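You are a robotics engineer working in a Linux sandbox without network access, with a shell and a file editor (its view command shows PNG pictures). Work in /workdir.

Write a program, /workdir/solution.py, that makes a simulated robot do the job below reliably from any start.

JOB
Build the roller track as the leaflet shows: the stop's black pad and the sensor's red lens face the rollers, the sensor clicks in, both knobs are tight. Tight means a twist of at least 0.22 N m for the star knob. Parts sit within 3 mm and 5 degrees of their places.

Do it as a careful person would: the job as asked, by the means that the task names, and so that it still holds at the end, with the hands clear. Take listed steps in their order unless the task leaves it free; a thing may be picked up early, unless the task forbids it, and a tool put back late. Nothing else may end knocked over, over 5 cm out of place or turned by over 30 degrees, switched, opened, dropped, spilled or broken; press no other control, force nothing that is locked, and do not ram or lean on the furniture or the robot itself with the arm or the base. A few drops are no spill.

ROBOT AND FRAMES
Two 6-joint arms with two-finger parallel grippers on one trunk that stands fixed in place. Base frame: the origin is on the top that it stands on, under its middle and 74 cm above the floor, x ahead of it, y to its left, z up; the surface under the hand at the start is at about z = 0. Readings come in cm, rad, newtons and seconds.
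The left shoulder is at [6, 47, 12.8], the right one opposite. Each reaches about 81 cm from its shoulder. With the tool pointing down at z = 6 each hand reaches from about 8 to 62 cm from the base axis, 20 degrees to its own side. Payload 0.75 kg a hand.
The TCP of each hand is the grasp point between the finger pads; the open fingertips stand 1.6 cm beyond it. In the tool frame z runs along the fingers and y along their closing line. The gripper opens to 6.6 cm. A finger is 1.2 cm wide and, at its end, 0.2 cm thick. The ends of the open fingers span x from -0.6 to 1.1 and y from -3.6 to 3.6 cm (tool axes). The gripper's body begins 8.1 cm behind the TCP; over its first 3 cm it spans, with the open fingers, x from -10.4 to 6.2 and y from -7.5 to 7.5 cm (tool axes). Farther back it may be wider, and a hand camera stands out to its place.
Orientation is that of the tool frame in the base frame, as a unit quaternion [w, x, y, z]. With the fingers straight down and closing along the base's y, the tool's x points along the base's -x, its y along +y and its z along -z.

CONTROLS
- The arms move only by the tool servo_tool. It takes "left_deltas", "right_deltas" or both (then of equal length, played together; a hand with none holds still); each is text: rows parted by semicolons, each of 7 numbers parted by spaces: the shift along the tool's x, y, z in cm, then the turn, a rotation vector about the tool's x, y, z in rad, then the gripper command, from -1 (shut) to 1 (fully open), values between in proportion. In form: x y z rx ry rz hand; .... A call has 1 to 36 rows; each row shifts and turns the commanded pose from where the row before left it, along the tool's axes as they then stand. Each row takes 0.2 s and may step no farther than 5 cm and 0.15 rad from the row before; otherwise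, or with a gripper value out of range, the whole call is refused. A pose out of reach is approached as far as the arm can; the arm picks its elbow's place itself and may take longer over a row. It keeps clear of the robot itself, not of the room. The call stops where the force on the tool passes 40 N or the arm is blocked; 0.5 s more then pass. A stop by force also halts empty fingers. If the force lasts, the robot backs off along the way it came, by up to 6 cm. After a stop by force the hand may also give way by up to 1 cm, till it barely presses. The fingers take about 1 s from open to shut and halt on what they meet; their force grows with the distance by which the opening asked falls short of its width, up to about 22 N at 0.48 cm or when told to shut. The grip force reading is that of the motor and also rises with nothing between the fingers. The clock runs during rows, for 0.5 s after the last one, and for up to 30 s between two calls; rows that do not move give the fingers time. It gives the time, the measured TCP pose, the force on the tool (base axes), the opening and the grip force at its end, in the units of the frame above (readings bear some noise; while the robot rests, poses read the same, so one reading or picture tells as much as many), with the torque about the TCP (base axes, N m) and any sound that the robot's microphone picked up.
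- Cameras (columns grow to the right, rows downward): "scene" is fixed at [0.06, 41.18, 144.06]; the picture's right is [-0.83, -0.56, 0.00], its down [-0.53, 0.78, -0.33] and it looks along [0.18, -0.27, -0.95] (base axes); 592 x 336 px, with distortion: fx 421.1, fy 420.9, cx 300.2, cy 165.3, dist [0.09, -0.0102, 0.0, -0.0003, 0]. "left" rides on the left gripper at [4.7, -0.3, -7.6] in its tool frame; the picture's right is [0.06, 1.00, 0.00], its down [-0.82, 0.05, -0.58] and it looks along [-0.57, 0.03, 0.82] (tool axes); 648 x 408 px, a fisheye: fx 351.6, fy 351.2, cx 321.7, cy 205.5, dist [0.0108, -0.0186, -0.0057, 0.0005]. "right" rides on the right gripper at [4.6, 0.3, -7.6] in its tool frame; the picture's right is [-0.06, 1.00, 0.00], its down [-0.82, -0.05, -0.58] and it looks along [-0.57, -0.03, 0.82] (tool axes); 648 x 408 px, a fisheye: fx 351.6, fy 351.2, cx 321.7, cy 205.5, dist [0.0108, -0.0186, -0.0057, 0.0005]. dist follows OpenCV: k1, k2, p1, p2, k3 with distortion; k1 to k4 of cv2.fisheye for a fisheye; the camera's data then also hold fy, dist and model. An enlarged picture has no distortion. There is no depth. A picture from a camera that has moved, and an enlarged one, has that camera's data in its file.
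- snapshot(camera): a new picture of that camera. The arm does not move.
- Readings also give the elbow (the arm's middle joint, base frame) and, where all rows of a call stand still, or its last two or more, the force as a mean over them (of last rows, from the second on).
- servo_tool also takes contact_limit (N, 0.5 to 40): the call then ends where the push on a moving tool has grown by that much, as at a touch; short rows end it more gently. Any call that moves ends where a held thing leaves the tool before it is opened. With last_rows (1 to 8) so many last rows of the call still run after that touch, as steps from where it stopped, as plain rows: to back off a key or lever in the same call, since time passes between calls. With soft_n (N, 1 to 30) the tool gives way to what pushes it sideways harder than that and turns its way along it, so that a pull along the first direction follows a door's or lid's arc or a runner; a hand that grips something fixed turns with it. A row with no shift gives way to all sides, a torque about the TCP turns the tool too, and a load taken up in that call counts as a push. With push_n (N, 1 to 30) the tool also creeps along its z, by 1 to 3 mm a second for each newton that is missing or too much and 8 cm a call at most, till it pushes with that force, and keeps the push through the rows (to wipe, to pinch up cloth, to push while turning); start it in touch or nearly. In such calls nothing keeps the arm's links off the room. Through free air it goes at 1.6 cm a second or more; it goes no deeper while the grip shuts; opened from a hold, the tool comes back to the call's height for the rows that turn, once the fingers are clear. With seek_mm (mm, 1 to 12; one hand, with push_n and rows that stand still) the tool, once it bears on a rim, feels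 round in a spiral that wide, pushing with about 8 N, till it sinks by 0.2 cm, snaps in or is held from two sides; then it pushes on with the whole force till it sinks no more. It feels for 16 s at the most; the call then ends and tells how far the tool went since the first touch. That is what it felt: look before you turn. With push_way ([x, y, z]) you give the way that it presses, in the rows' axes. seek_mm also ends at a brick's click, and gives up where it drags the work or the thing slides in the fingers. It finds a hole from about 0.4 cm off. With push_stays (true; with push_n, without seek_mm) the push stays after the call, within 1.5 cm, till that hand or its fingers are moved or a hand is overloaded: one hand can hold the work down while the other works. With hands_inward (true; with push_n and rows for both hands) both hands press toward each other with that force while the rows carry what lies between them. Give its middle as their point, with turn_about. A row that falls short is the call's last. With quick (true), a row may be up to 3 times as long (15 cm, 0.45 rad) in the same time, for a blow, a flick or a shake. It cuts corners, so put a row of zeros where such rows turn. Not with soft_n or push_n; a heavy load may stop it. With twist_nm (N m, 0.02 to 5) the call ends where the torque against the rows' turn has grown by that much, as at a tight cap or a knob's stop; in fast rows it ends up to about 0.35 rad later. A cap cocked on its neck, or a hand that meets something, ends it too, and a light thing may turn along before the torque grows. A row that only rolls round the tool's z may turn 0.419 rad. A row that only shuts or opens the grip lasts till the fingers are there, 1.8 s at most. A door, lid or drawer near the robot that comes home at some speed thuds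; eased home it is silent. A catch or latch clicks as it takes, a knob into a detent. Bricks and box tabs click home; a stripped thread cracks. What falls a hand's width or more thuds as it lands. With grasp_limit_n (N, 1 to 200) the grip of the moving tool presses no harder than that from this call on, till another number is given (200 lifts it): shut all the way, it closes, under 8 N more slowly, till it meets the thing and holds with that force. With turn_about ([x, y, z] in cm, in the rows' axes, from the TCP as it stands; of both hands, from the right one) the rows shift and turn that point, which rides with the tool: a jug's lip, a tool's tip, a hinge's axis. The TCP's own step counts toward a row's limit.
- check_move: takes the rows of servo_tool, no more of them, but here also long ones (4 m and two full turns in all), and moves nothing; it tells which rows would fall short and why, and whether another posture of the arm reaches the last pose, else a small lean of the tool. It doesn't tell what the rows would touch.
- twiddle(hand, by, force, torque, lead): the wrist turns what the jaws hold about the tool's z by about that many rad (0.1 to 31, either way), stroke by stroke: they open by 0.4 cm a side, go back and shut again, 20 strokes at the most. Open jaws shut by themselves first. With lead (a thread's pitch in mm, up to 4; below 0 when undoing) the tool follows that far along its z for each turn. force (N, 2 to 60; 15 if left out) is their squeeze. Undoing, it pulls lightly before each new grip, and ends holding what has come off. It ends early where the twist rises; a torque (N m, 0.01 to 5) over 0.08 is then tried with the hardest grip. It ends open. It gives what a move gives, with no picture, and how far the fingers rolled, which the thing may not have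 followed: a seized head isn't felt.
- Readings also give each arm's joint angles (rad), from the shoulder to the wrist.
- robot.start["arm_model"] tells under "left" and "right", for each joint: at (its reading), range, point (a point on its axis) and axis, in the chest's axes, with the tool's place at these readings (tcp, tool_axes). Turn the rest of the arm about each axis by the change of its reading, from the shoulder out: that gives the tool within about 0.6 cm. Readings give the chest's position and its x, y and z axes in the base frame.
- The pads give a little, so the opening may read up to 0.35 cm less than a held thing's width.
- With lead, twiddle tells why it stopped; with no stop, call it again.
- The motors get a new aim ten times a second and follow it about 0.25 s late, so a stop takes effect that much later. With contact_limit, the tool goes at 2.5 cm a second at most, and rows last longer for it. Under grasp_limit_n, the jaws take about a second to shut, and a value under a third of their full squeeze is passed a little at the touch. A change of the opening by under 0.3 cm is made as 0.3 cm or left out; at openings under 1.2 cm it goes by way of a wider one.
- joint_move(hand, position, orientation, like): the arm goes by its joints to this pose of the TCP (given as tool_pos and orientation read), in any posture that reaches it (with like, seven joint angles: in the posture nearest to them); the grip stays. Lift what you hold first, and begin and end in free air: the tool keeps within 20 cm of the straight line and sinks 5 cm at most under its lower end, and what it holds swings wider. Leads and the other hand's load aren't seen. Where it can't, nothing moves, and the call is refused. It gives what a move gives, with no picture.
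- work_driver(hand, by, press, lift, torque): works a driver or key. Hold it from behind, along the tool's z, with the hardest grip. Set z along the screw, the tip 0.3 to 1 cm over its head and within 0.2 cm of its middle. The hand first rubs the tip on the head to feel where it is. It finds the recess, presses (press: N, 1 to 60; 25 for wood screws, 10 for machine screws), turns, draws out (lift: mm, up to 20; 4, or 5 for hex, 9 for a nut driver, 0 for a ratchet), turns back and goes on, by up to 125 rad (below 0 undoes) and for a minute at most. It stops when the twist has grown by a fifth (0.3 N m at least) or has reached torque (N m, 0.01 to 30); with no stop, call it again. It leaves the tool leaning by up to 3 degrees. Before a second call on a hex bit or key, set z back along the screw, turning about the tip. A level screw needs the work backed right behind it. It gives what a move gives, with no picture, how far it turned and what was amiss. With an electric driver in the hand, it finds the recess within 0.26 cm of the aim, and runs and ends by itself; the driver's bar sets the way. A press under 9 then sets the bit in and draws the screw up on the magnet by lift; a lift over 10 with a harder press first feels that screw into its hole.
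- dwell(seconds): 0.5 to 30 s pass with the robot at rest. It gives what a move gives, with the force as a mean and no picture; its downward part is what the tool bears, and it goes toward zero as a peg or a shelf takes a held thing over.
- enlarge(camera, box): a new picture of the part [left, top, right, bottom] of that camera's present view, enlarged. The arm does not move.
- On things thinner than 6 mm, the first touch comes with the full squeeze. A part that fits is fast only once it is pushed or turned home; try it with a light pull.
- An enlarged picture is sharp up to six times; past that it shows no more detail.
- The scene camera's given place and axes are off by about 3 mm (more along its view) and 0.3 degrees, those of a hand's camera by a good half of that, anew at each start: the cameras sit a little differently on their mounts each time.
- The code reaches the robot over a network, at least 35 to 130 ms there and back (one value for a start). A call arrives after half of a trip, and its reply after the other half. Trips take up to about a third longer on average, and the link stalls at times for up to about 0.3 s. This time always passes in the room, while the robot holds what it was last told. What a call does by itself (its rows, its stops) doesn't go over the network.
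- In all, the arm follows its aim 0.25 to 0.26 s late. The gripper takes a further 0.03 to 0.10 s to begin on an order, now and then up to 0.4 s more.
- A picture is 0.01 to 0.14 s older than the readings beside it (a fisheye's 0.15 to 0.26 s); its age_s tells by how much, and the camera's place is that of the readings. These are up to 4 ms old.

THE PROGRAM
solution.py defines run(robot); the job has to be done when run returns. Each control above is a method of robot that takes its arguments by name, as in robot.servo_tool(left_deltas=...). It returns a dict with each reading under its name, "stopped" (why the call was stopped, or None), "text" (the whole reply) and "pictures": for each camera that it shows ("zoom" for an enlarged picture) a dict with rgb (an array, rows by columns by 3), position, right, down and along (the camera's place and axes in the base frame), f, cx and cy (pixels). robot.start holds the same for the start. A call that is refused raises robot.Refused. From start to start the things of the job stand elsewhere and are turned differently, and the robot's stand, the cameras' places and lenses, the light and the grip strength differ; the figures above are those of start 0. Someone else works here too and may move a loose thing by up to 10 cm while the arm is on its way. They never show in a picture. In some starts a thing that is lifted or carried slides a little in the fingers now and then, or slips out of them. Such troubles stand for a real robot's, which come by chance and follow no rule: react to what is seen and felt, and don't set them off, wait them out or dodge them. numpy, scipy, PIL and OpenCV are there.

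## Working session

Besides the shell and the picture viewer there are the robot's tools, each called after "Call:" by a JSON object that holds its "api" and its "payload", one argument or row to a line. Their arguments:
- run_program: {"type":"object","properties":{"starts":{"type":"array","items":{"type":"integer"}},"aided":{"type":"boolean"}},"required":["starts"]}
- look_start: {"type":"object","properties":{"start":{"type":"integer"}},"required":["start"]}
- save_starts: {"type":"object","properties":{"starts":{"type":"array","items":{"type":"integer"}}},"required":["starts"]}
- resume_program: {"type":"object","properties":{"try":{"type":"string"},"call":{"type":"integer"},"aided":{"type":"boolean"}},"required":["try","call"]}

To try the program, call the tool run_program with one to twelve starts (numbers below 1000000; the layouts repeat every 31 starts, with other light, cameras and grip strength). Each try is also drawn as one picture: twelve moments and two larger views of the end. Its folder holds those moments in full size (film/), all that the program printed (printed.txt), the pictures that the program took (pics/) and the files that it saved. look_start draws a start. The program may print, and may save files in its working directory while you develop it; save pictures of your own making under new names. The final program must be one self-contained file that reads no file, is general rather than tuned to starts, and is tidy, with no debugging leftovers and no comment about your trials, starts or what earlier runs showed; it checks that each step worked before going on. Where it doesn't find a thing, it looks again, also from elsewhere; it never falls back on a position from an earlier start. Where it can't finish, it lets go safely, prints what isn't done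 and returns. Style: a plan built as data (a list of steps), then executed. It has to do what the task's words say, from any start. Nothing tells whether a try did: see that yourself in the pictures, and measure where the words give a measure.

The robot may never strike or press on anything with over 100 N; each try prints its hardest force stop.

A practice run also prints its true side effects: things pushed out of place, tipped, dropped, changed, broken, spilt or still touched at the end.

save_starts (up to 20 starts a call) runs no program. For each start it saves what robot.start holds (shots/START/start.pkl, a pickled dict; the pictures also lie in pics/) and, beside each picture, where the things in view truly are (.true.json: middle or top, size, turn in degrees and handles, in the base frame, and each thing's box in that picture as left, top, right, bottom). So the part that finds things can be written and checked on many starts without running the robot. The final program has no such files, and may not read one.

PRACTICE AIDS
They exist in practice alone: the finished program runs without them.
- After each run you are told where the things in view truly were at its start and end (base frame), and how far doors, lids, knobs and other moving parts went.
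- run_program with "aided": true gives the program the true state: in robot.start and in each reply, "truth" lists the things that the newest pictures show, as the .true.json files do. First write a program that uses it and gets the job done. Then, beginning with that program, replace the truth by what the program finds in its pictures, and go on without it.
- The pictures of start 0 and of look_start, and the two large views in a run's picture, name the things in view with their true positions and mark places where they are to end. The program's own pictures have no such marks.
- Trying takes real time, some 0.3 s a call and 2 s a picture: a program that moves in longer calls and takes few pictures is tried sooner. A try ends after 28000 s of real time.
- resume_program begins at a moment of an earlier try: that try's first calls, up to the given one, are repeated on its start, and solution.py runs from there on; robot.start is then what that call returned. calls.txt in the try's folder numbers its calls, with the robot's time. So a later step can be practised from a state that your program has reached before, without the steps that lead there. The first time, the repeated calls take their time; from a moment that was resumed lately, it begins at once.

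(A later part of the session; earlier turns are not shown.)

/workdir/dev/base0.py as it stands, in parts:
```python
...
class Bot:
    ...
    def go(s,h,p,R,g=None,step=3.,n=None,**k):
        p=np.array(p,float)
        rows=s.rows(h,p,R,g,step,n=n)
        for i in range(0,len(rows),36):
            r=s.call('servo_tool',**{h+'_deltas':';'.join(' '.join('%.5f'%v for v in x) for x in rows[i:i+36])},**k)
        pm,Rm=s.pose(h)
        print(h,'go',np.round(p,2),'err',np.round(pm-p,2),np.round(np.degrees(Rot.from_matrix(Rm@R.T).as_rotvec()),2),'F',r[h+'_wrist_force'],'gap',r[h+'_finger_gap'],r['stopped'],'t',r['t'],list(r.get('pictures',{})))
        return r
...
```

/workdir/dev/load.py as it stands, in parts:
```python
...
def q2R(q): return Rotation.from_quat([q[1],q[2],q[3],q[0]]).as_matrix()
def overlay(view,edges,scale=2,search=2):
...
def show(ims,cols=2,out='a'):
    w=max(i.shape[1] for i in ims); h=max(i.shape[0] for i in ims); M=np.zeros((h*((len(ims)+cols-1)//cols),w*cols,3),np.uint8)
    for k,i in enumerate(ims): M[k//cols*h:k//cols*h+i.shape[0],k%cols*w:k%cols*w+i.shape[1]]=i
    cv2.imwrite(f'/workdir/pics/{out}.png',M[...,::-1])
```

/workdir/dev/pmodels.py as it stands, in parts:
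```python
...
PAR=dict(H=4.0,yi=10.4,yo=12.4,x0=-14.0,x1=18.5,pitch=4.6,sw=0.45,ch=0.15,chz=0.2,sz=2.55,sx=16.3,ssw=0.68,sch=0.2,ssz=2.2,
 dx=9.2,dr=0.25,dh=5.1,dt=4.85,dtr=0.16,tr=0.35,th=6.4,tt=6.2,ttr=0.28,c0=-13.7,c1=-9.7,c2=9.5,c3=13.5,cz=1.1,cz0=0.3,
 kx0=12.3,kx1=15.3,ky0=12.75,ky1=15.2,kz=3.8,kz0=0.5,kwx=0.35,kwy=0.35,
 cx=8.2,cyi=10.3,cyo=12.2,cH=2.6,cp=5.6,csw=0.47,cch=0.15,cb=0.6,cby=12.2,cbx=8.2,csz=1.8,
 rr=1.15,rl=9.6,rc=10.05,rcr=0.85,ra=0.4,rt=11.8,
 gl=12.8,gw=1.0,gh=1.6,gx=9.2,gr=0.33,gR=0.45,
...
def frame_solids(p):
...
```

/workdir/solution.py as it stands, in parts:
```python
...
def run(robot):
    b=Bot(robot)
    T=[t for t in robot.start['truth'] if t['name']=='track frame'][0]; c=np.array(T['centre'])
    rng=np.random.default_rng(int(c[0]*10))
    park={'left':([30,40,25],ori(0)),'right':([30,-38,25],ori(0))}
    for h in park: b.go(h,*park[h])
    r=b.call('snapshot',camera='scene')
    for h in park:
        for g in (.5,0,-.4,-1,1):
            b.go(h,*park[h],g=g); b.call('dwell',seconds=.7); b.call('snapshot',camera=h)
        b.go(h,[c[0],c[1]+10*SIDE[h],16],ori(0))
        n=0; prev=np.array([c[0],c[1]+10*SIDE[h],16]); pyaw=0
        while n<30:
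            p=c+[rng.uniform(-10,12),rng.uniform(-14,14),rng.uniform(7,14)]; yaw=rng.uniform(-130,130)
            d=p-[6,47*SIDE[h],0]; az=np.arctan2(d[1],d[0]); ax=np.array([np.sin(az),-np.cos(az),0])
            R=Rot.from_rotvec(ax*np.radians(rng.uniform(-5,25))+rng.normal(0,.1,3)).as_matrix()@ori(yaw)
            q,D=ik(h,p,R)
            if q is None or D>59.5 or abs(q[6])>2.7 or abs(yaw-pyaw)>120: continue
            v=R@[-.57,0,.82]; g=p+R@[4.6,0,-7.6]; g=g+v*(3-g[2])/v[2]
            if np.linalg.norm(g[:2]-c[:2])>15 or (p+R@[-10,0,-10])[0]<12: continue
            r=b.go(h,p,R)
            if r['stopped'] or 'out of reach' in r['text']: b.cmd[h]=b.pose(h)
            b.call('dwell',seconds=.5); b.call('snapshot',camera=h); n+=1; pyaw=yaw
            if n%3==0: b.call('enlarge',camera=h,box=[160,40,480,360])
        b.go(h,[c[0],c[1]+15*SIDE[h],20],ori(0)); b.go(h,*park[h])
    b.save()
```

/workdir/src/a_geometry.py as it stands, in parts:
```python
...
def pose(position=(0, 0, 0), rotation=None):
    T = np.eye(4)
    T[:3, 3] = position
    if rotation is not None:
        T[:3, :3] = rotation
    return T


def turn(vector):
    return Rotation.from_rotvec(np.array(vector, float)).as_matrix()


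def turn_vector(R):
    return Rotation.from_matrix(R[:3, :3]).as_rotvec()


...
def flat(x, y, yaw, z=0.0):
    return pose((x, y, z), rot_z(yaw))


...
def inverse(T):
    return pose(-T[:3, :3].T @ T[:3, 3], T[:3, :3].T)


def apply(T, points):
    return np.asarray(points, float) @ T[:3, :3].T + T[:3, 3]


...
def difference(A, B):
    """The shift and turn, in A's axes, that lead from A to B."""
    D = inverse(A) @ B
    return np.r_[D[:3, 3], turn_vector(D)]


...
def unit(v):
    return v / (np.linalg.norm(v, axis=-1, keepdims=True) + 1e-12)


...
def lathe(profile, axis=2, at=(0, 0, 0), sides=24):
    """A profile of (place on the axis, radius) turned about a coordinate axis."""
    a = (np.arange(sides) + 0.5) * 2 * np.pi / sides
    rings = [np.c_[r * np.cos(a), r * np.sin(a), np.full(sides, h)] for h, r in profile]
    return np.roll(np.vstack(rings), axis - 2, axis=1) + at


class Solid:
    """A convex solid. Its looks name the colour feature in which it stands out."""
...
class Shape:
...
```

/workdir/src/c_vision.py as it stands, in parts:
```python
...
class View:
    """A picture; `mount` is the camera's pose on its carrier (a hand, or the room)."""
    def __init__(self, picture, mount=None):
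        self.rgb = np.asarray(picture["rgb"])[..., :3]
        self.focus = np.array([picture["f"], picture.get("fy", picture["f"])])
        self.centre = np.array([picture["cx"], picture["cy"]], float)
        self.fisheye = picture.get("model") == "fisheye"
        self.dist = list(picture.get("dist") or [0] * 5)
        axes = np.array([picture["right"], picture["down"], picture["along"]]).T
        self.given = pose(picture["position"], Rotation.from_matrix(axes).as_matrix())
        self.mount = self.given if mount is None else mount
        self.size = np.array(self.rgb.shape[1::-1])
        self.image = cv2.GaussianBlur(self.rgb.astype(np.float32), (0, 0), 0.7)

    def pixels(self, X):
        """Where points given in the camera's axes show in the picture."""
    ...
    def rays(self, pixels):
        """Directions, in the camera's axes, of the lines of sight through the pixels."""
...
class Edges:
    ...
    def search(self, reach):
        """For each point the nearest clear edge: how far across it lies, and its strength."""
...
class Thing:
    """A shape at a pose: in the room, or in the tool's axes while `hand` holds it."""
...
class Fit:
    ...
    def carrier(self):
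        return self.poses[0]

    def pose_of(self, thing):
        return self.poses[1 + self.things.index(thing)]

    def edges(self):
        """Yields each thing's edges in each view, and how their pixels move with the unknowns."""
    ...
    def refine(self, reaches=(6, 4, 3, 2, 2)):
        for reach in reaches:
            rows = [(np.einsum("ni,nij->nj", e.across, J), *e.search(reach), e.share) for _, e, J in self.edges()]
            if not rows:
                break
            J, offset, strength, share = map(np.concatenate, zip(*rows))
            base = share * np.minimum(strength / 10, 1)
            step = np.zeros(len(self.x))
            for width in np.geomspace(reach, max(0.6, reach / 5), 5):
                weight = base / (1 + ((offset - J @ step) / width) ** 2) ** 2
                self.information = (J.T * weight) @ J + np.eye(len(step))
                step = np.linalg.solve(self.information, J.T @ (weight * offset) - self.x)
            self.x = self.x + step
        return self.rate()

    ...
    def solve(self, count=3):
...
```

```bash
cd /workdir; sed -i 's/list(picture.get("dist") or \[0\] \* 5)/list(picture.get("dist", np.zeros(5)))/' src/c_vision.py; python3 - <<'EOF'
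exec(open('/workdir/dev/load.py').read())
for st in (3,4,12):
  L=pickle.load(open(f'runs/006_start{st}/log.pkl','rb'))
  for h in ('left','right'):
    ms=[]
    for i,(n,k,r) in enumerate(L):
        if n=='snapshot' and k['camera']==h:
            p=L[i-1][2]; T=pose(p[h+'_tool_pos'],q2R(p[h+'_orientation'])); v=View(r['pictures'][h]); M=inverse(T)@v.given; ms.append(np.r_[M[:3,3],turn_vector(M)/DEG])
    ms=np.array(ms); print(st,h,ms.mean(0),ms.std(0))
L=pickle.load(open('runs/006_start3/log.pkl','rb'))
print({k:v for k,v in L[17][2]['pictures']['left'].items() if k!='rgb'})
v=View(L[17][2]['pictures']['left']); p=L[16][2]; M=inverse(pose(p['left_tool_pos'],q2R(p['left_orientation'])))@v.given
def ray(u): return M[:3,:3]@v.rays(np.array(u,float))
o=M[:3,3]
def tri(obs):
    A=[];b=[]
    for g,u in obs:
        d=ray(u); P=np.eye(3)-np.outer(d,d); A.append(P); b.append(P@(o+[0,g/2,0]))
    return np.linalg.lstsq(np.vstack(A),np.concatenate(b),rcond=None)[0]
print(tri([(6.6,(216,128)),(5,(242,128)),(3.3,(270,130)),(0,(328,133))]))
print(tri([(6.6,(218,156)),(5,(243,157)),(3.3,(271,158)),(0,(330,160))]))
def line(obs):
    N=[];c=[]
    for g,u,w in obs:
        n=unit(np.cross(ray(u),ray(w))); N.append(n); c.append(n@(o+[0,g/2,0]))
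    N=np.array(N);c=np.array(c)
    for z in (1.6,0,-3,-5,-7): print('  ',z,np.linalg.lstsq(N[:,:2],c-N[:,2]*z,rcond=None)[0])
line([(6.6,(218,156),(140,408)),(5,(243,157),(172,408)),(3.3,(271,158),(212,408)),(0,(330,160),(297,408))])
print();line([(6.6,(209,128),(35,190)),(5,(235,128),(65,191)),(3.3,(263,130),(100,193)),(0,(322,134),(196,197))])
print('knuckle',tri([(5,(95,203)),(3.3,(155,208)),(0,(296,208))]),tri([(3.3,(35,190)),(0,(140,194))]),tri([(5,(40,290)),(3.3,(107,298)),(0,(279,305))]),tri([(6.6,(30,350)),(5,(71,365)),(3.3,(126,380))]))
EOF
```

```text
3 left [  4.58  -0.25  -7.55 -28.08 -26.36  83.62] [0.05 0.06 0.02 0.1  0.06 0.06]
3 right [  4.65   0.29  -7.67 -26.9  -28.44  90.23] [0.02 0.02 0.02 0.09 0.07 0.05]
4 left [  4.58  -0.22  -7.52 -28.08 -26.4   83.64] [0.07 0.08 0.02 0.06 0.05 0.04]
4 right [  4.65   0.29  -7.69 -26.91 -28.5   90.2 ] [0.04 0.03 0.01 0.07 0.06 0.04]
12 left [  4.72  -0.31  -7.55 -28.03 -26.47  83.63] [0.06 0.08 0.02 0.06 0.09 0.05]
12 right [  4.63   0.26  -7.68 -26.82 -28.5   90.23] [0.03 0.03 0.02 0.09 0.08 0.06]
{'position': array([25.53, 40.01, 32.44]), 'right': array([-0.06,  1.  , -0.02]), 'down': array([0.82, 0.06, 0.57]), 'along': array([ 0.57,  0.02, -0.82]), 'f': 351.6, 'cx': 321.7, 'cy': 205.5, 'fy': 351.2, 'dist': array([ 0.01, -0.02, -0.01,  0.  ]), 'model': 'fisheye', 'age_s': 0.179}
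[0.55 0.19 1.84]
[-0.16  0.28  1.45]
   1.6 [-0.11  0.3 ]
   0 [-0.67  0.14]
   -3 [-1.73 -0.16]
   -5 [-2.43 -0.35]
   -7 [-3.13 -0.55]

   1.6 [0.73 0.25]
   0 [ 1.04 -0.44]
   -3 [ 1.61 -1.74]
   -5 [ 2.  -2.6]
   -7 [ 2.38 -3.46]
knuckle [ 2.29 -0.38 -4.5 ] [ 2.56 -2.06 -4.68] [ 2.17 -0.44 -5.79] [ 0.85 -0.65 -6.02]
```

```bash
cd /workdir; cat >> dev/pmodels.py <<'EOF'
PAR.update(fxa=0.55,fza=1.7,fya=0.15,fxb=-0.2,fzb=1.5,fyb=0.25,fth=0.2,fxf=-3.13,fyf=-0.55,fxn=2.38,fyn=-3.46)
def finger_solids(p,s=-1):
    m=np.array([1,-s,1.])
    tip=[(p['fxa'],p['fya'],p['fza']),(p['fxa'],p['fya']-p['fth'],p['fza']),(p['fxb'],p['fyb'],p['fzb']),(p['fxb'],p['fyb']-p['fth'],p['fzb'])]
    base=[(p['fxf'],p['fyf'],-7),(p['fxn'],p['fyn'],-7),(p['fxn'],p['fyf']-.1,-7),(p['fxf'],-2.5,-7)]
    return [Solid(np.array(tip+base)*m,'dark'),Solid(np.vstack([lathe([(-.35,1.15),(-5.5,1.15)],1,(1.6,0,-5.1),12),box((-2.5,2.5),(-.55,-5.5),(-6,-8))])*m)]
MOUNT={'left':pose((4.65,-.28,-7.55),turn(np.array([-28.06,-26.41,83.63])*DEG)),'right':pose((4.65,.29,-7.68),turn(np.array([-26.88,-28.48,90.22])*DEG))}
EOF
cat >> dev/load.py <<'EOF'
from scipy.spatial import cKDTree
def parfit(fits,builders,names,P,iters=4,reach=(4,3,2,2),prior=0.3,verbose=True):
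    """fits: Fit objects whose things' names index builders (name->fn(P)->solids)"""
    for it in range(iters):
        S={k:Shape(b(P)) for k,b in builders.items()}; D={}
        for k,b in builders.items():
            D[k]=[]
            for n in names:
                Q=dict(P); Q[n]+=1e-3; S2=Shape(b(Q)); d,i=cKDTree(np.c_[S2.at,np.abs(S2.along)]).query(np.c_[S[k].at,np.abs(S[k].along)])
                D[k].append(np.where(d[:,None]<.02,(S2.at[i]-S[k].at)/1e-3,0))
            D[k]=np.array(D[k])
        A=np.eye(len(names))/prior**2; g=np.zeros(len(names)); ms=[]
        for f in fits:
            for t in f.things+f.others:
                if t.name in S: t.shape=S[t.name]
            f.refine((reach[it],2)); ms.append(np.mean(list(f.match.values())))
            Js=[];Ks=[];os_=[];ws=[]
            for t,e,J in f.edges():
                o,s=e.search(reach[it]); w=e.share*np.minimum(s/10,1)/(1+(o/(reach[it]/2))**2)**2
                K=np.zeros((len(o),len(names)))
                if t.name in S:
                    idx=cKDTree(S[t.name].at).query(e.at)[1]
                    T=inverse(e.view.mount if t.hand else f.carrier@e.view.mount)@f.pose_of(t)
                    for j in range(len(names)): K[:,j]=((e.view.pixels(apply(T,e.at+1e-3*D[t.name][j][idx]))-e.pixels)*e.across).sum(1)*1e3
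                Js.append(np.einsum('ni,nij->nj',e.across,J)); Ks.append(K); os_.append(o); ws.append(w)
            if not Js: continue
            J,K,o,w=map(np.concatenate,(Js,Ks,os_,ws)); H=(J.T*w)@J+np.eye(J.shape[1]); B=(K.T*w)@J; Hi=np.linalg.inv(H)
            A+=(K.T*w)@K-B@Hi@B.T; g+=K.T@(w*o)-B@Hi@(J.T@(w*o)-f.x)
        d=np.linalg.solve(A,g); sd=np.sqrt(np.diag(np.linalg.inv(A)))
        for n,x in zip(names,d): P[n]+=x
        if verbose: print('match %.3f'%np.mean(ms),end='; ')
    print('\n',', '.join(f'{n}={P[n]:.3f}'+(f'(±{s:.2f})' if s>.015 else '') for n,s in zip(names,sd)))
    return P
def fingers(gap,P=PAR,spread=(0,)*6,_c={}):
    out=[]
    for s in(-1,1):
        if s not in _c: _c[s]=Shape(finger_solids(P,s))
        t=Thing('f%d'%s,_c[s],pose((0,s*gap/2,0)),spread); t.hand='x'; out.append(t)
    return out
EOF
python3 - <<'EOF'
exec(open('/workdir/dev/load.py').read())
# fingers as room things seen by a carrier whose error is the mount error
def mk(pics,h):
    fits=[]
    for pic,gap in pics:
        th=fingers(gap)
        for t in th: t.hand=None
        fits.append(Fit([View(pic,MOUNT[h])],np.eye(4),[.15,.15,.15,.003,.003,.003],th).solve(2))
    return fits
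fits=[];lab=[]
for i in range(16):
    s=pickle.load(open(f'shots/{i}/start.pkl','rb'))
    for h in('left','right'): fits+=mk([(s['pictures'][h],6.6)],h); lab.append((i,h))
P=parfit(fits,{'f-1':lambda p:finger_solids(p,-1),'f1':lambda p:finger_solids(p,1)},[k for k in PAR if k[0]=='f'],PAR,prior=.1)
for h in('left','right'):
    X=np.array([difference(np.eye(4),f.carrier) for f,l in zip(fits,lab) if l[1]==h]); X[:,3:]/=DEG; print(h,X.mean(0),X.std(0))
show([overlay(f.views[0],[e for _,e,_ in f.edges()],1.4) for f in fits[:2]])
L=pickle.load(open('runs/006_start3/log.pkl','rb'))
for i in(17,5,8,11,14):
    f=mk([(L[i][2]['pictures']['left'],L[i-1][2]['left_finger_gap'])],'left')[0]; print(L[i-1][2]['left_finger_gap'],difference(np.eye(4),f.carrier),f.match.values())
EOF
```

```text
match 0.858; match 0.279; match 0.218; match 0.257; 
 fxa=1.239(±0.04), fza=1.782(±0.08), fya=-0.032(±0.03), fxb=0.282(±0.05), fzb=1.674(±0.08), fyb=0.009(±0.03), fth=0.155(±0.04), fxf=-2.815(±0.08), fyf=-0.829(±0.04), fxn=3.103(±0.03), fyn=-3.515(±0.09)
left [-0.09 -0.02 -0.04 -0.01  0.   -0.01] [0.23 0.12 0.1  0.05 0.03 0.05]
right [-0.13 -0.01  0.01 -0.   -0.    0.01] [0.16 0.13 0.13 0.03 0.03 0.03]
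6.6 [-0.28 -0.12  0.23 -0.   -0.   -0.  ] dict_values([np.float64(0.9568804679207316), np.float64(0.9533776588215582)])
5.0 [-0.39 -0.11  0.53 -0.   -0.    0.  ] dict_values([np.float64(0.9779825597547305), np.float64(0.9803754749105141)])
3.3 [-0.24  0.02 -0.06 -0.    0.    0.  ] dict_values([np.float64(0.5693623554397682), np.float64(0.3915603582530827)])
2.0 [-0.25  0.05 -0.11  0.    0.   -0.  ] dict_values([np.float64(0.6393212632203605), np.float64(0.3841045911899143)])
0.0 [-0.11  0.02 -0.04  0.    0.   -0.  ] dict_values([np.float64(0.938754667426163), np.float64(0.027568199860871626)])
```

View /workdir/pics/a.png

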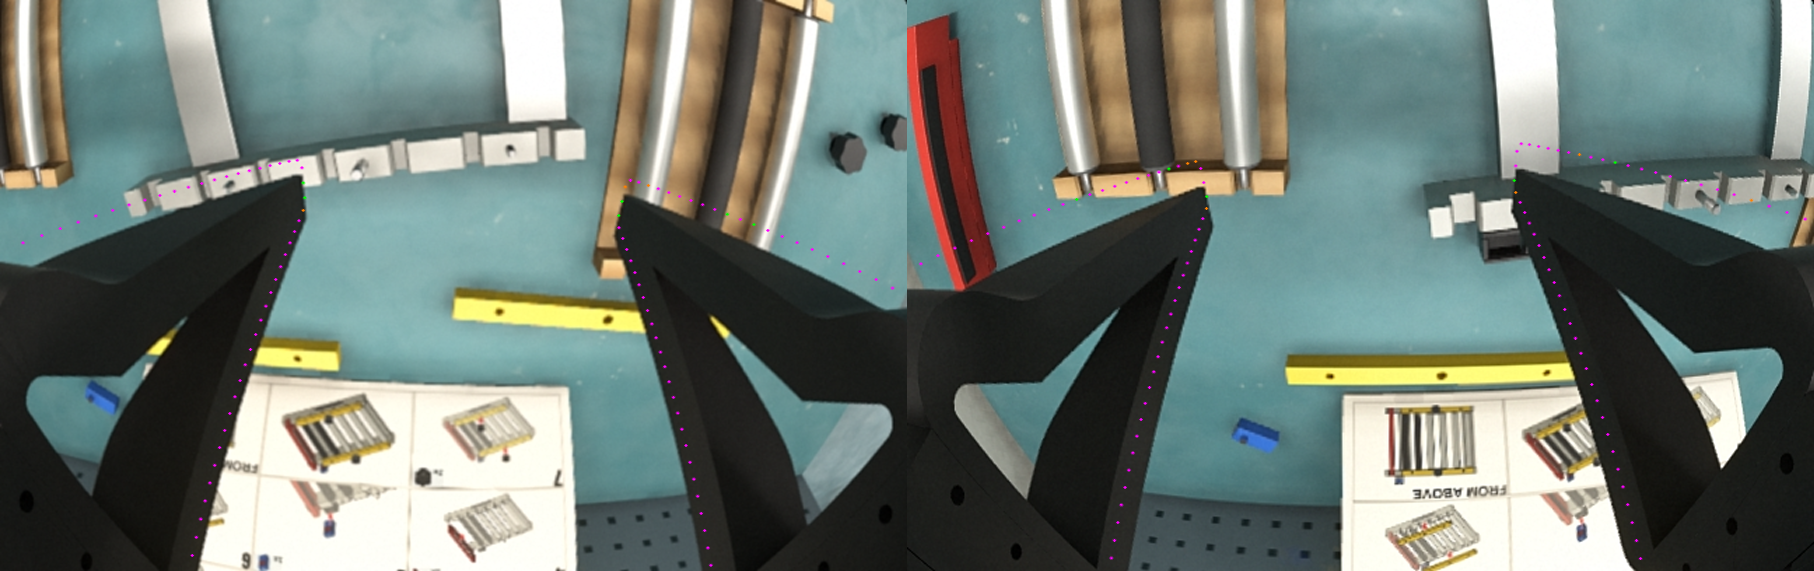

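```bash
cd /workdir; python3 - <<'EOF'
s=open('dev/load.py').read()
s=s.replace("ms=[]\n","ms=[]; back=[]\n").replace("(J.T@(w*o)-f.x)\n","(J.T@(w*o)-f.x); back.append((f,Hi,J.T@(w*o)-f.x,B))\n").replace("        for n,x in zip(names,d)","        for f,Hi,gg,B in back: f.x=f.x+Hi@(gg-B.T@d)\n        for n,x in zip(names,d)")
open('dev/load.py','w').write(s)
EOF
cat > dev/t_finger.py <<'EOF'
exec(open('/workdir/dev/load.py').read())
def mk(pic,gap,h):
    th=fingers(gap)
    for t in th: t.hand=None; t.shape=Shape(finger_solids(PAR,int(t.name[1:])))
    return Fit([View(pic,MOUNT[h])],np.eye(4),[.15,.15,.15,.003,.003,.003],th).solve(2)
fits=[];lab=[]
for i in range(16):
    s=pickle.load(open(f'shots/{i}/start.pkl','rb'))
    for h in('left','right'): fits.append(mk(s['pictures'][h],6.6,h)); lab.append((i,h))
P=parfit(fits,{'f-1':lambda p:finger_solids(p,-1),'f1':lambda p:finger_solids(p,1)},[k for k in PAR if k[0]=='f'],PAR,prior=.1,iters=6,reach=(4,3,3,2,2,2))
for h in('left','right'):
    X=np.array([difference(np.eye(4),f.carrier) for f,l in zip(fits,lab) if l[1]==h]); X[:,3:]/=DEG; print(h,X.mean(0),X.std(0))
show([overlay(f.views[0],[e for _,e,_ in f.edges()],1.4) for f in fits[:2]])
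for st in (3,4):
  L=pickle.load(open(f'runs/006_start{st}/log.pkl','rb'))
  for i in(17,5,8,11,14):
    f=mk(L[i][2]['pictures']['left'],L[i-1][2]['left_finger_gap'],'left'); print(L[i-1][2]['left_finger_gap'],difference(np.eye(4),f.carrier),np.array(list(f.match.values())))
EOF
python3 dev/t_finger.py
```

```text
match 0.858; match 0.897; match 0.930; match 0.936; match 0.937; match 0.937; 
 fxa=0.894(±0.04), fza=1.617(±0.07), fya=-0.015(±0.03), fxb=-0.028(±0.04), fzb=1.472(±0.07), fyb=0.041(±0.03), fth=0.168(±0.02), fxf=-2.876(±0.07), fyf=-0.688(±0.04), fxn=2.727(±0.03), fyn=-3.419(±0.09)
left [ 0.03 -0.01 -0.11 -0.05 -0.   -0.06] [0.13 0.12 0.13 0.09 0.08 0.06]
right [-0.04 -0.01  0.12 -0.05  0.    0.02] [0.1  0.09 0.18 0.07 0.09 0.08]
6.6 [ 0.21 -0.14 -0.2  -0.   -0.   -0.  ] [0.99 0.99]
5.0 [ 0.18 -0.14 -0.12 -0.    0.   -0.  ] [0.98 0.98]
3.3 [ 0.11 -0.13  0.08  0.    0.   -0.  ] [0.92 0.89]
2.0 [ 0.02 -0.12  0.29  0.    0.   -0.  ] [0.87 0.75]
0.0 [ 0.13 -0.12  0.07 -0.    0.    0.  ] [0.52 0.77]
6.61 [-0.14 -0.03 -0.07 -0.   -0.   -0.  ] [0.98 0.99]
5.0 [-0.17 -0.02  0.02 -0.   -0.   -0.  ] [0.98 0.98]
3.29 [-0.24 -0.02  0.21  0.    0.   -0.  ] [0.93 0.88]
2.0 [-0.28 -0.    0.31  0.    0.    0.  ] [0.91 0.69]
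0.0 [-0.13 -0.02 -0.01 -0.    0.    0.  ] [0.67 0.79]
```

```bash
cd /workdir; cat > dev/t_finger.py <<'EOF'
exec(open('/workdir/dev/load.py').read())
PAR.update(fxa=0.894, fza=1.617, fya=-0.015, fxb=-0.028, fzb=1.472, fyb=0.041, fth=0.168, fxf=-2.876, fyf=-0.688, fxn=2.727, fyn=-3.419)
class MF(Fit):
    def edges(self):
        for v,gap in zip(self.views,self.gaps):
            th=fingers(gap)
            for t,o in zip(th,self.things): t.hand=None; t.shape=o.shape
            f=Fit([v],self.start[0],self.root[:6,:6],th); f.x=self.x
            for t,e,J in f.edges():
                k=th.index(t); self.start[1+k]=t.pose; yield self.things[k],e,J
def mk(pg,h):
    th=fingers(6.6)
    for t in th: t.hand=None; t.shape=Shape(finger_solids(PAR,int(t.name[1:])))
    f=MF([View(p,MOUNT[h]) for p,g in pg],np.eye(4),[.15,.15,.15,.003,.003,.003],th); f.gaps=[g for p,g in pg]; return f.solve(2)
fits=[];lab=[]
for i in range(16):
    s=pickle.load(open(f'shots/{i}/start.pkl','rb'))
    for h in('left','right'): fits.append(mk([(s['pictures'][h],6.6)],h)); lab.append((i,h))
M=[]
for st in (3,4,12):
  L=pickle.load(open(f'runs/006_start{st}/log.pkl','rb'))
  for h in('left','right'):
    I=[i for i,(n,k,r) in enumerate(L) if n=='snapshot' and k['camera']==h][:5]
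    pg=[(L[i][2]['pictures'][h],L[i-1][2][h+'_finger_gap']) for i in (I[4],I[0],I[1],I[2])]; M.append((pg,h)); fits.append(mk(pg,h)); lab.append((st,h))
P=parfit(fits,{'f-1':lambda p:finger_solids(p,-1),'f1':lambda p:finger_solids(p,1)},[k for k in PAR if k[0]=='f'],PAR,prior=.1,iters=8,reach=(4,4,3,3,3,2,2,2))
for h in('left','right'):
    X=np.array([difference(np.eye(4),f.carrier) for f,l in zip(fits,lab) if l[1]==h]); X[:,3:]/=DEG; print(h,X.mean(0),X.std(0))
for pg,h in M[:3]:
  for x in pg:
    f=mk([x],h); print(x[1],difference(np.eye(4),f.carrier)[:3],np.array(list(f.match.values())))
f=fits[-1]; show([overlay(v,[e for _,e,_ in f.edges() if e.view is v],1.4) for v in (f.views[0],f.views[3])])
EOF
python3 dev/t_finger.py
```

```text
match 0.939; match 0.962; match 0.964; match 0.965; match 0.965; match 0.965; match 0.965; match 0.965; 
 fxa=0.906(±0.02), fza=1.575(±0.03), fya=-0.008, fxb=-0.070(±0.02), fzb=1.538(±0.03), fyb=0.008, fth=0.163, fxf=-3.199(±0.03), fyf=-0.860, fxn=2.586(±0.03), fyn=-3.938(±0.04)
left [ 0.04 -0.02 -0.14 -0.11 -0.   -0.08] [0.14 0.12 0.13 0.08 0.08 0.06]
right [-0.04 -0.    0.14 -0.01  0.    0.02] [0.11 0.1  0.2  0.06 0.08 0.07]
6.6 [ 0.22 -0.15 -0.23] [0.99 0.99]
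5.0 [ 0.22 -0.15 -0.22] [0.99 0.99]
3.3 [ 0.22 -0.15 -0.22] [0.92 0.98]
2.0 [ 0.21 -0.15 -0.18] [0.97 0.98]
6.6 [0.01 0.07 0.31] [0.93 0.98]
5.0 [0.01 0.07 0.32] [0.94 0.96]
3.3 [0.02 0.07 0.3 ] [0.97 0.87]
2.0 [0.02 0.07 0.29] [0.96 0.86]
6.61 [-0.14 -0.03 -0.09] [0.98 0.99]
5.0 [-0.14 -0.03 -0.08] [0.98 0.99]
3.29 [-0.15 -0.03 -0.05] [0.98 0.99]
2.0 [-0.14 -0.03 -0.07] [0.96 0.98]
```

View /workdir/pics/a.png

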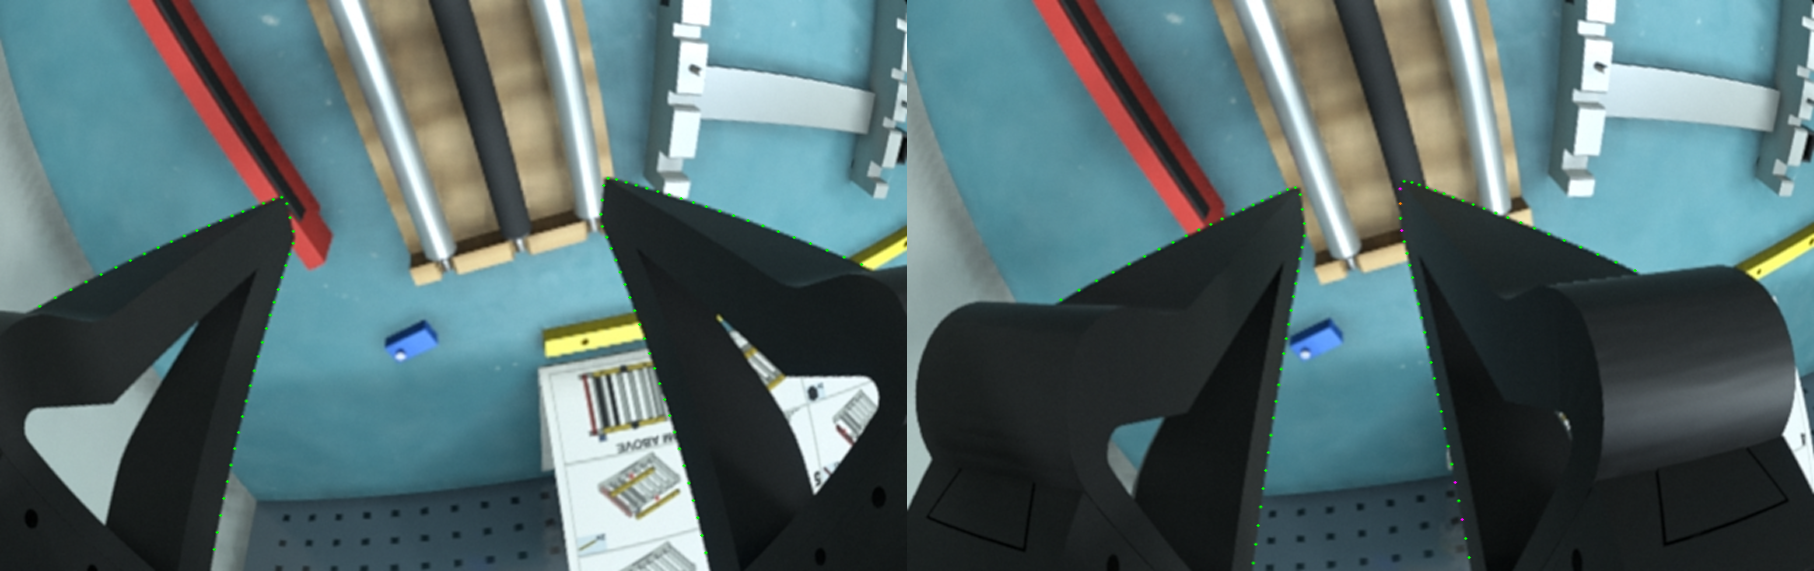

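```bash
cd /workdir; cat >> dev/pmodels.py <<'EOF'
PAR.update(fxa=0.906, fza=1.575, fya=-0.008, fxb=-0.070, fzb=1.538, fyb=0.008, fth=0.163, fxf=-3.199, fyf=-0.860, fxn=2.586, fyn=-3.938)
MOUNT['left'][:3,3]=(4.69,-.29,-7.69); MOUNT['right'][:3,3]=(4.61,.29,-7.54)
EOF
cat >> dev/load.py <<'EOF'
def mount_of(pic,h,gap=6.6):
    th=fingers(gap)
    for t in th: t.hand=None
    return Fit([View(pic,MOUNT[h])],np.eye(4),[.15,.15,.15,.003,.003,.003],th).solve(2).carrier@MOUNT[h]
def tpose(t):
    T=flat(*t['centre'][:2],t['yaw']*DEG)
    return T@pose((-2.25,-1.4,0)) if t['name']=='track frame' else T
EOF
cat > dev/t_frame.py <<'EOF'
exec(open('/workdir/dev/load.py').read())
F=Shape(frame_solids(PAR)); data=[]
t0=time.time()
for st in (3,4,12):
  L=pickle.load(open(f'runs/006_start{st}/log.pkl','rb')); s=pickle.load(open(f'shots/{st}/start.pkl','rb'))
  T=tpose([t for t in L[2][2]['truth'] if t['name']=='track frame'][0])
  for h in('left','right'):
    M=mount_of(s['pictures'][h],h)
    I=[i for i,(n,k,r) in enumerate(L) if n=='snapshot' and k['camera']==h][5:]
    for i in I:
        p=L[i-1][2]; tool=pose(p[h+'_tool_pos'],q2R(p[h+'_orientation']))
        vs=[View(L[i][2]['pictures'][h],M)]
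        if L[i+1][0]=='enlarge': vs.append(View(L[i+1][2]['pictures']['zoom'],M))
        f=Fit(vs,tool,[.5,.5,.5,.04,.04,.04],[Thing('frame',F,T)],fingers(6.6)).solve(4)
        data.append((st,h,i,tool,np.array(p[h+'_joint angles']),f,np.array(L[i-2][2][h+'_joint angles']),p[h+'_wrist_force']))
print(time.time()-t0,np.sort([list(d[5].match.values())[0] for d in data])[:40])
good=[d for d in data if list(d[5].match.values())[0]>.55]
names='H yi yo x0 x1 sw ch sz sx ssw sch ssz dr dh dt dtr tr th tt ttr c0 c1 c2 c3 cz kx0 kx1 ky0 ky1 kz kz0'.split()
z=[]
for d in good:
    f=d[5]
    if len(f.views)>1: z.append(Fit(f.views[1:],f.carrier,[.5,.5,.5,.04,.04,.04],f.things,f.others))
parfit(z,{'frame':frame_solids},names,PAR,iters=7,reach=(8,6,4,3,2,2,2),prior=.2)
F=Shape(frame_solids(PAR))
for d in data: d[5].things[0].shape=F; d[5].refine((4,3,2,2))
print(np.sort([list(d[5].match.values())[0] for d in data])[:40])
pickle.dump([(st,h,i,tool,q,f.carrier,list(f.match.values())[0],list(f.shown.values())[0],f.root[:6,:6]@np.linalg.inv(f.information)[:6,:6]@f.root[:6,:6].T,qp,F_) for st,h,i,tool,q,f,qp,F_ in data],open('dev/err.pkl','wb'))
show([overlay(f.views[0],[e for _,e,_ in f.edges()],1.4) for f in z[3:30:8]])
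EOF
python3 dev/t_frame.py
```

```text
72.16593194007874 [0.68 0.69 0.69 0.69 0.7  0.7  0.7  0.7  0.7  0.71 0.71 0.71 0.72 0.72 0.73 0.73 0.74 0.74 0.74 0.74 0.74 0.75 0.75 0.75 0.75 0.75 0.75 0.76 0.76 0.76 0.76 0.76 0.76
 0.76 0.76 0.76 0.76 0.76 0.76 0.76]
match 0.764; match 0.897; match 0.932; match 0.937; match 0.938; match 0.938; match 0.938; 
 H=4.108(±0.05), yi=10.378, yo=12.369, x0=-13.979, x1=18.463, sw=0.468(±0.14), ch=0.168(±0.14), sz=3.004(±0.05), sx=16.159, ssw=0.642(±0.14), sch=0.162(±0.14), ssz=2.600(±0.05), dr=0.297, dh=5.326(±0.05), dt=5.032(±0.05), dtr=0.184, tr=0.385, th=6.432(±0.05), tt=6.131(±0.06), ttr=0.307, c0=-13.483, c1=-9.555, c2=9.548, c3=13.445, cz=1.247(±0.05), kx0=12.169, kx1=15.244, ky0=12.640(±0.02), ky1=15.238, kz=3.387(±0.05), kz0=0.125(±0.05)
[0.83 0.84 0.85 0.85 0.85 0.86 0.86 0.86 0.86 0.86 0.86 0.87 0.87 0.87 0.87 0.87 0.87 0.87 0.87 0.87 0.87 0.87 0.87 0.88 0.88 0.88 0.88 0.88 0.88 0.88 0.88 0.88 0.88
 0.89 0.89 0.89 0.89 0.89 0.89 0.89]
```

View /workdir/pics/a.png

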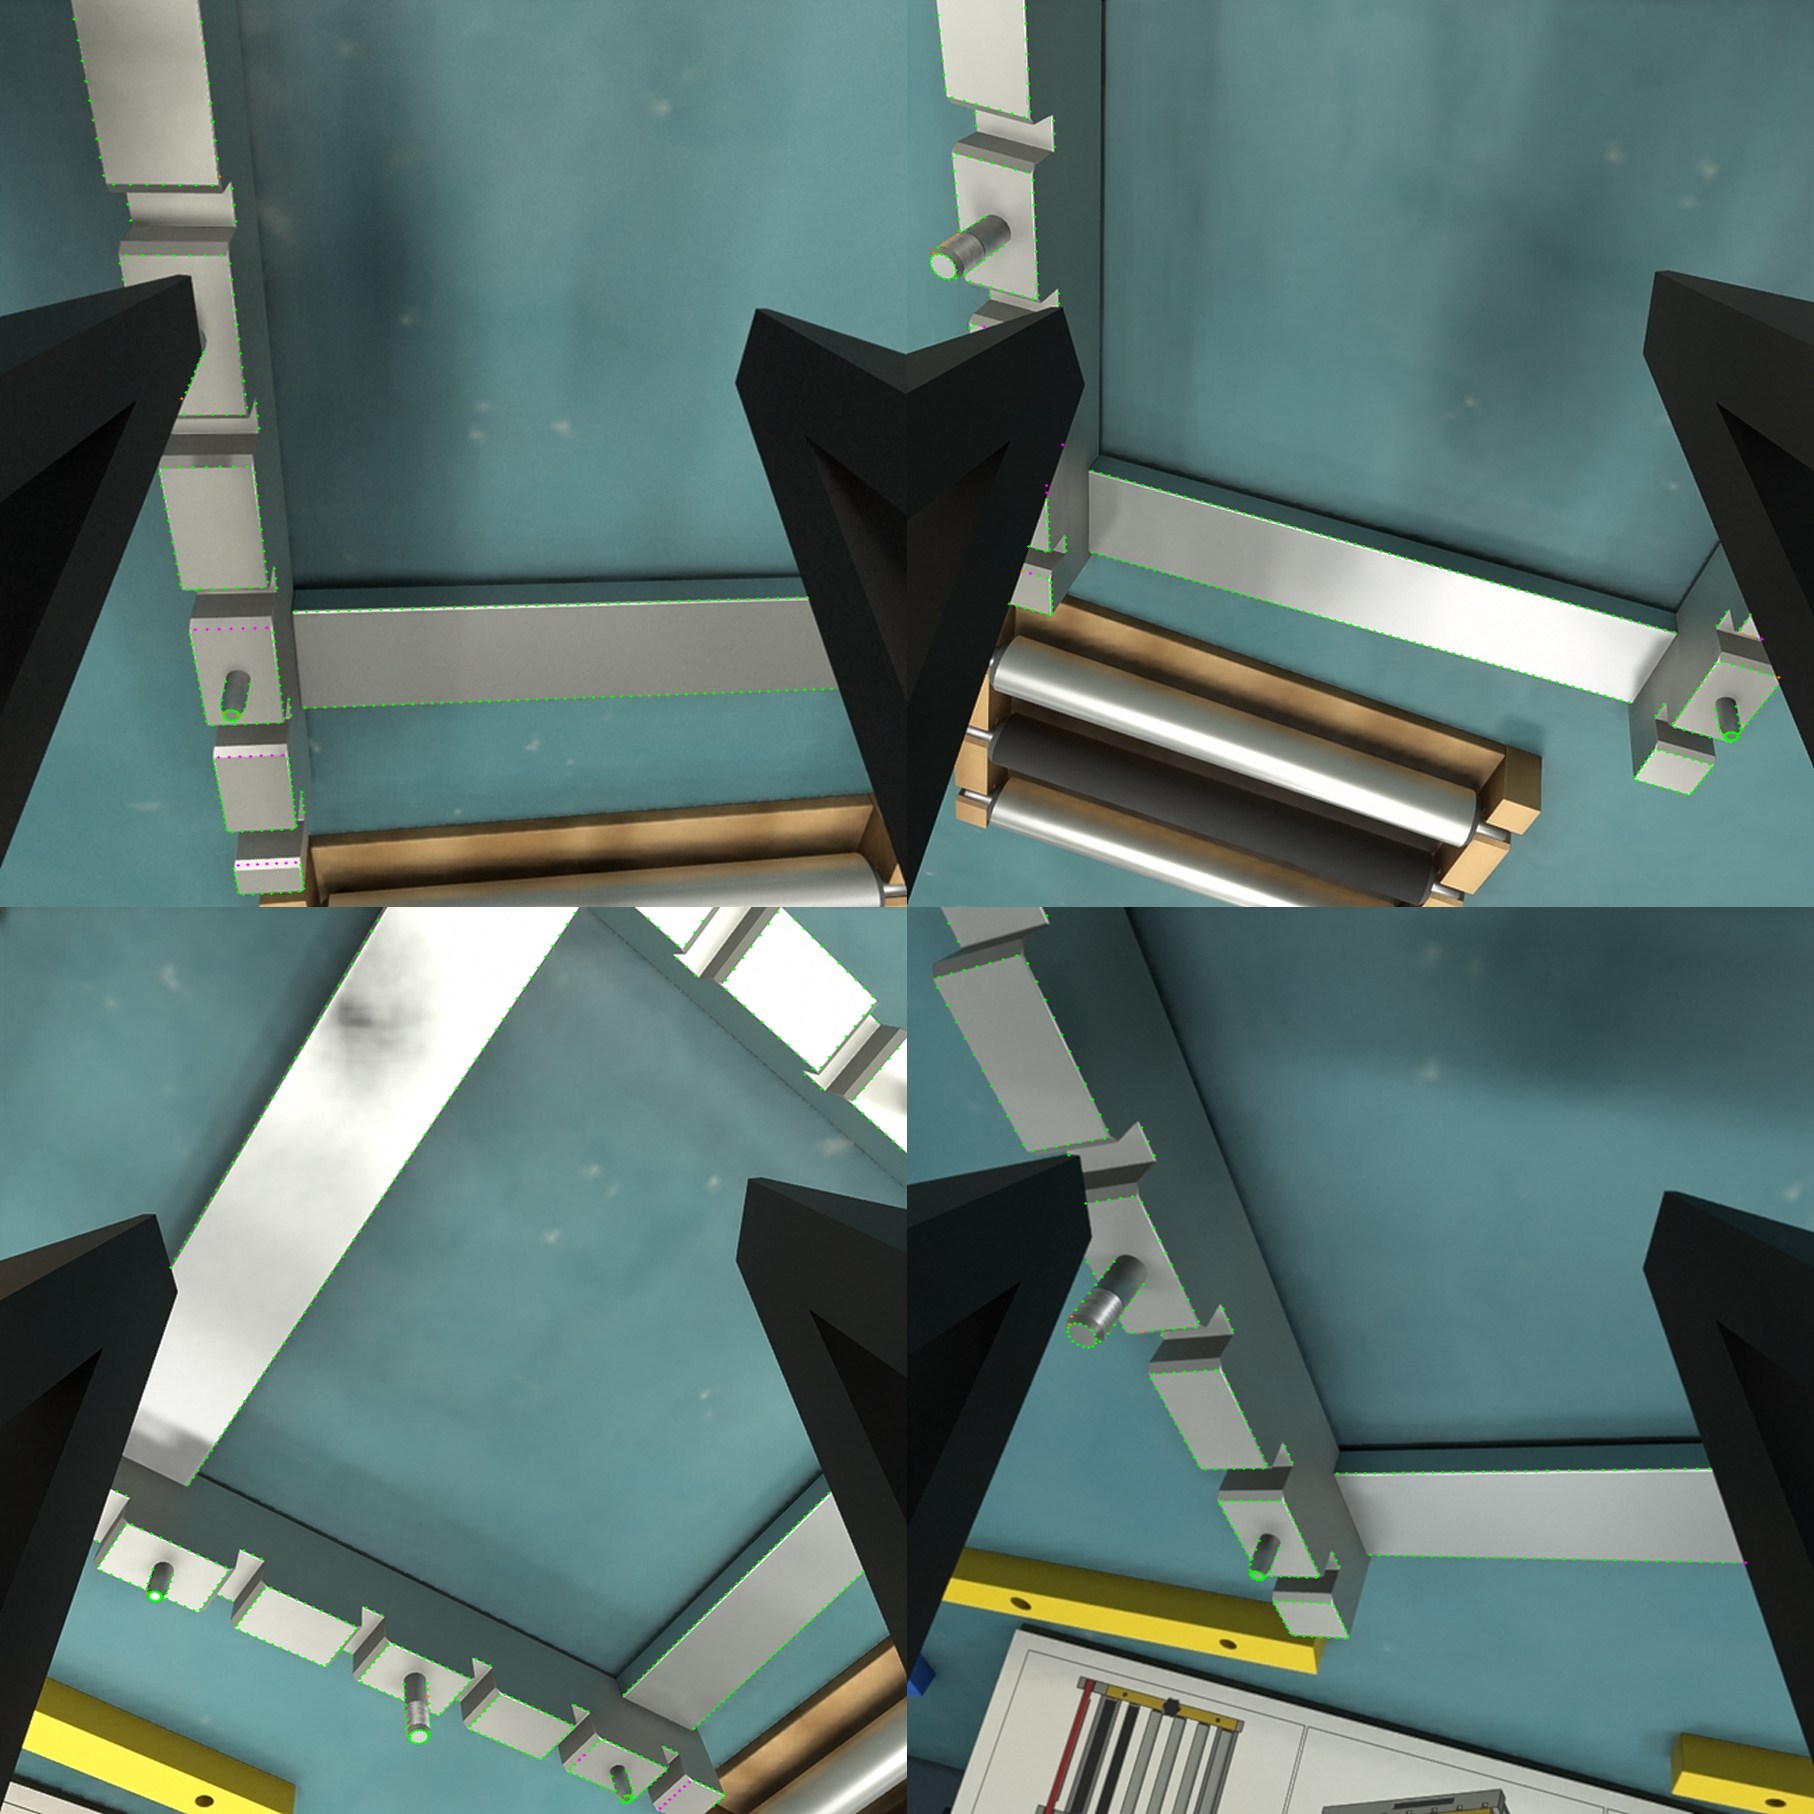

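```bash
cd /workdir; cat >> dev/pmodels.py <<'EOF'
PAR.update(H=4.1,yi=10.39,yo=12.38,x0=-13.99,x1=18.48,sw=.46,ch=.17,sz=3.0,sx=16.16,ssw=.64,sch=.16,ssz=2.6,dr=.3,dh=5.31,dt=5.02,dtr=.18,tr=.39,th=6.42,tt=6.12,ttr=.31,c0=-13.48,c1=-9.55,c2=9.55,c3=13.45,cz=1.24,kx0=12.17,kx1=15.24,ky0=12.64,ky1=15.24,kz=3.38,kz0=.12)
EOF
cat > dev/t_err.py <<'EOF'
exec(open('/workdir/dev/load.py').read())
S=Shape([Solid(lathe([(0,.4),(2,.4),(2.3,.3)],2,(0,0,0),16),'any')]); print(len(S.at),(np.abs(S.along[:,2])>.99).sum(), (S.a*S.b).sum(1)[np.abs(S.along[:,2])>.99][:3])
D=pickle.load(open('dev/err.pkl','rb'))
for st in (3,4,12):
  for h in('left','right'):
    d=[x for x in D if x[0]==st and x[1]==h]
    E=np.array([np.r_[x[5][:3,3]-x[3][:3,3],turn_vector(x[5][:3,:3]@x[3][:3,:3].T)/DEG] for x in d])
    Et=np.array([difference(x[3],x[5]) for x in d]); Et[:,3:]/=DEG
    sd=np.median([np.sqrt(np.diag(x[8])) for x in d],0); sd[3:]/=DEG
    print(st,h,'world',E.mean(0),E.std(0),'\n      tool',Et.mean(0),Et.std(0),'fit sd',sd)
    if st==3 and h=='left':
        for x,e,et in list(zip(d,E,Et))[:14]: print(x[4],e,et[3:])
EOF
python3 dev/t_err.py
```

```text
176 112 [0.92 0.92 0.92]
3 left world [-0.39 -0.88 -0.02 -1.59 -2.57  0.39] [0.13 0.12 0.16 0.5  0.31 0.44] 
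      tool [ 0.13 -0.54  0.08  0.94 -1.69 -0.28] [0.65 0.48 0.17 1.91 1.49 0.36] fit sd [0.02 0.03 0.02 0.09 0.07 0.04]
[ 1.08  0.58  0.    1.14 -0.08  1.24  0.15] [-0.48 -1.01  0.05 -2.   -2.58  0.14] [-0.97 -3.12 -0.14]
[ 0.93  0.33  0.    1.38 -0.07  1.41  0.69] [-0.17 -0.89  0.03 -1.1  -2.9   0.39] [ 0.33 -3.06 -0.53]
[0.94 0.14 0.   1.66 0.23 1.05 0.5 ] [-0.36 -0.83  0.07 -1.01 -2.67  1.1 ] [-0.06 -3.06 -0.12]
[ 1.05  0.82  0.    0.65 -0.04  1.64  0.92] [-0.36 -0.9  -0.14 -1.65 -2.89  0.65] [ 1.25 -3.07 -0.72]
[ 1.02  0.09  0.    1.75 -0.11  1.14  1.23] [-0.25 -0.9   0.22 -1.67 -2.37  0.06] [ 2.04 -2.06 -0.12]
[ 1.13  0.25  0.    1.5  -0.06  1.17  0.42] [-0.46 -1.07  0.07 -1.82 -2.45  0.27] [-0.3  -3.05 -0.1 ]
[ 1.1   0.48  0.    1.21 -0.21  1.5   0.81] [-0.32 -0.98 -0.06 -1.9  -2.83 -0.16] [ 0.94 -3.23 -0.56]
[ 0.83  0.55  0.    0.96  0.01  1.69 -0.26] [-0.2  -0.79 -0.21 -0.97 -3.13  0.78] [-2.27 -2.34 -0.87]
[0.92 0.17 0.   1.71 0.32 1.21 1.6 ] [-0.1  -0.65 -0.2  -0.55 -2.5   1.01] [ 2.36 -1.39 -0.29]
[ 1.19  0.14  0.    1.75 -0.36  1.01  0.11] [-0.68 -1.14  0.25 -2.56 -1.88 -0.88] [-0.81 -3.19  0.1 ]
[ 1.14 -0.02  0.    1.95 -0.1   0.99  0.01] [-0.44 -1.    0.15 -2.31 -2.07 -0.28] [-0.97 -2.95  0.22]
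[ 1.13  0.36  0.    1.45 -0.06  1.4  -0.48] [-0.38 -0.97 -0.19 -1.84 -2.44  0.06] [-2.52 -1.71 -0.3 ]
[ 0.98  0.27  0.    1.45  0.04  1.34 -0.89] [-0.31 -0.91 -0.08 -1.4  -2.6   0.54] [-2.93 -0.57 -0.33]
[ 1.19  0.45  0.    1.31 -0.09  1.18  0.31] [-0.58 -1.04  0.04 -2.19 -2.26  0.1 ] [-0.44 -3.12 -0.06]
3 right world [-0.25 -0.03  0.33  3.22  3.49 -1.73] [0.14 0.12 0.18 0.54 0.45 0.62] 
      tool [ 0.09  0.14 -0.35 -2.81  0.19  2.47] [0.17 0.2  0.14 1.5  2.98 1.13] fit sd [0.01 0.02 0.01 0.07 0.06 0.04]
4 left world [ 0.04 -0.22 -0.22  0.51 -1.09  0.12] [0.04 0.06 0.06 0.16 0.19 0.1 ] 
      tool [-0.12 -0.09  0.26 -0.6  -0.48  0.09] [0.11 0.08 0.06 0.54 0.78 0.19] fit sd [0.01 0.02 0.01 0.08 0.06 0.04]
4 right world [ 0.23  0.26 -0.16 -0.99 -2.2   0.95] [0.11 0.09 0.09 0.37 0.25 0.31] 
      tool [-0.22  0.05  0.21  0.64 -0.77 -1.26] [0.15 0.23 0.08 1.23 1.62 0.54] fit sd [0.01 0.02 0.01 0.07 0.06 0.04]
12 left world [-0.46 -0.84  0.12 -1.74 -1.72 -1.59] [0.08 0.07 0.14 0.26 0.3  0.29] 
      tool [-0.23 -0.57 -0.01  0.19 -1.4   1.79] [0.63 0.43 0.13 1.57 1.04 0.22] fit sd [0.02 0.02 0.02 0.08 0.06 0.04]
12 right world [-0.48  0.68  0.18  2.99  0.54 -5.66] [0.14 0.09 0.16 0.53 0.85 0.34] 
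      tool [-0.03  0.34 -0.18 -1.06 -0.5   5.81] [0.68 0.41 0.09 1.64 2.11 0.34] fit sd [0.02 0.02 0.02 0.09 0.08 0.04]
```

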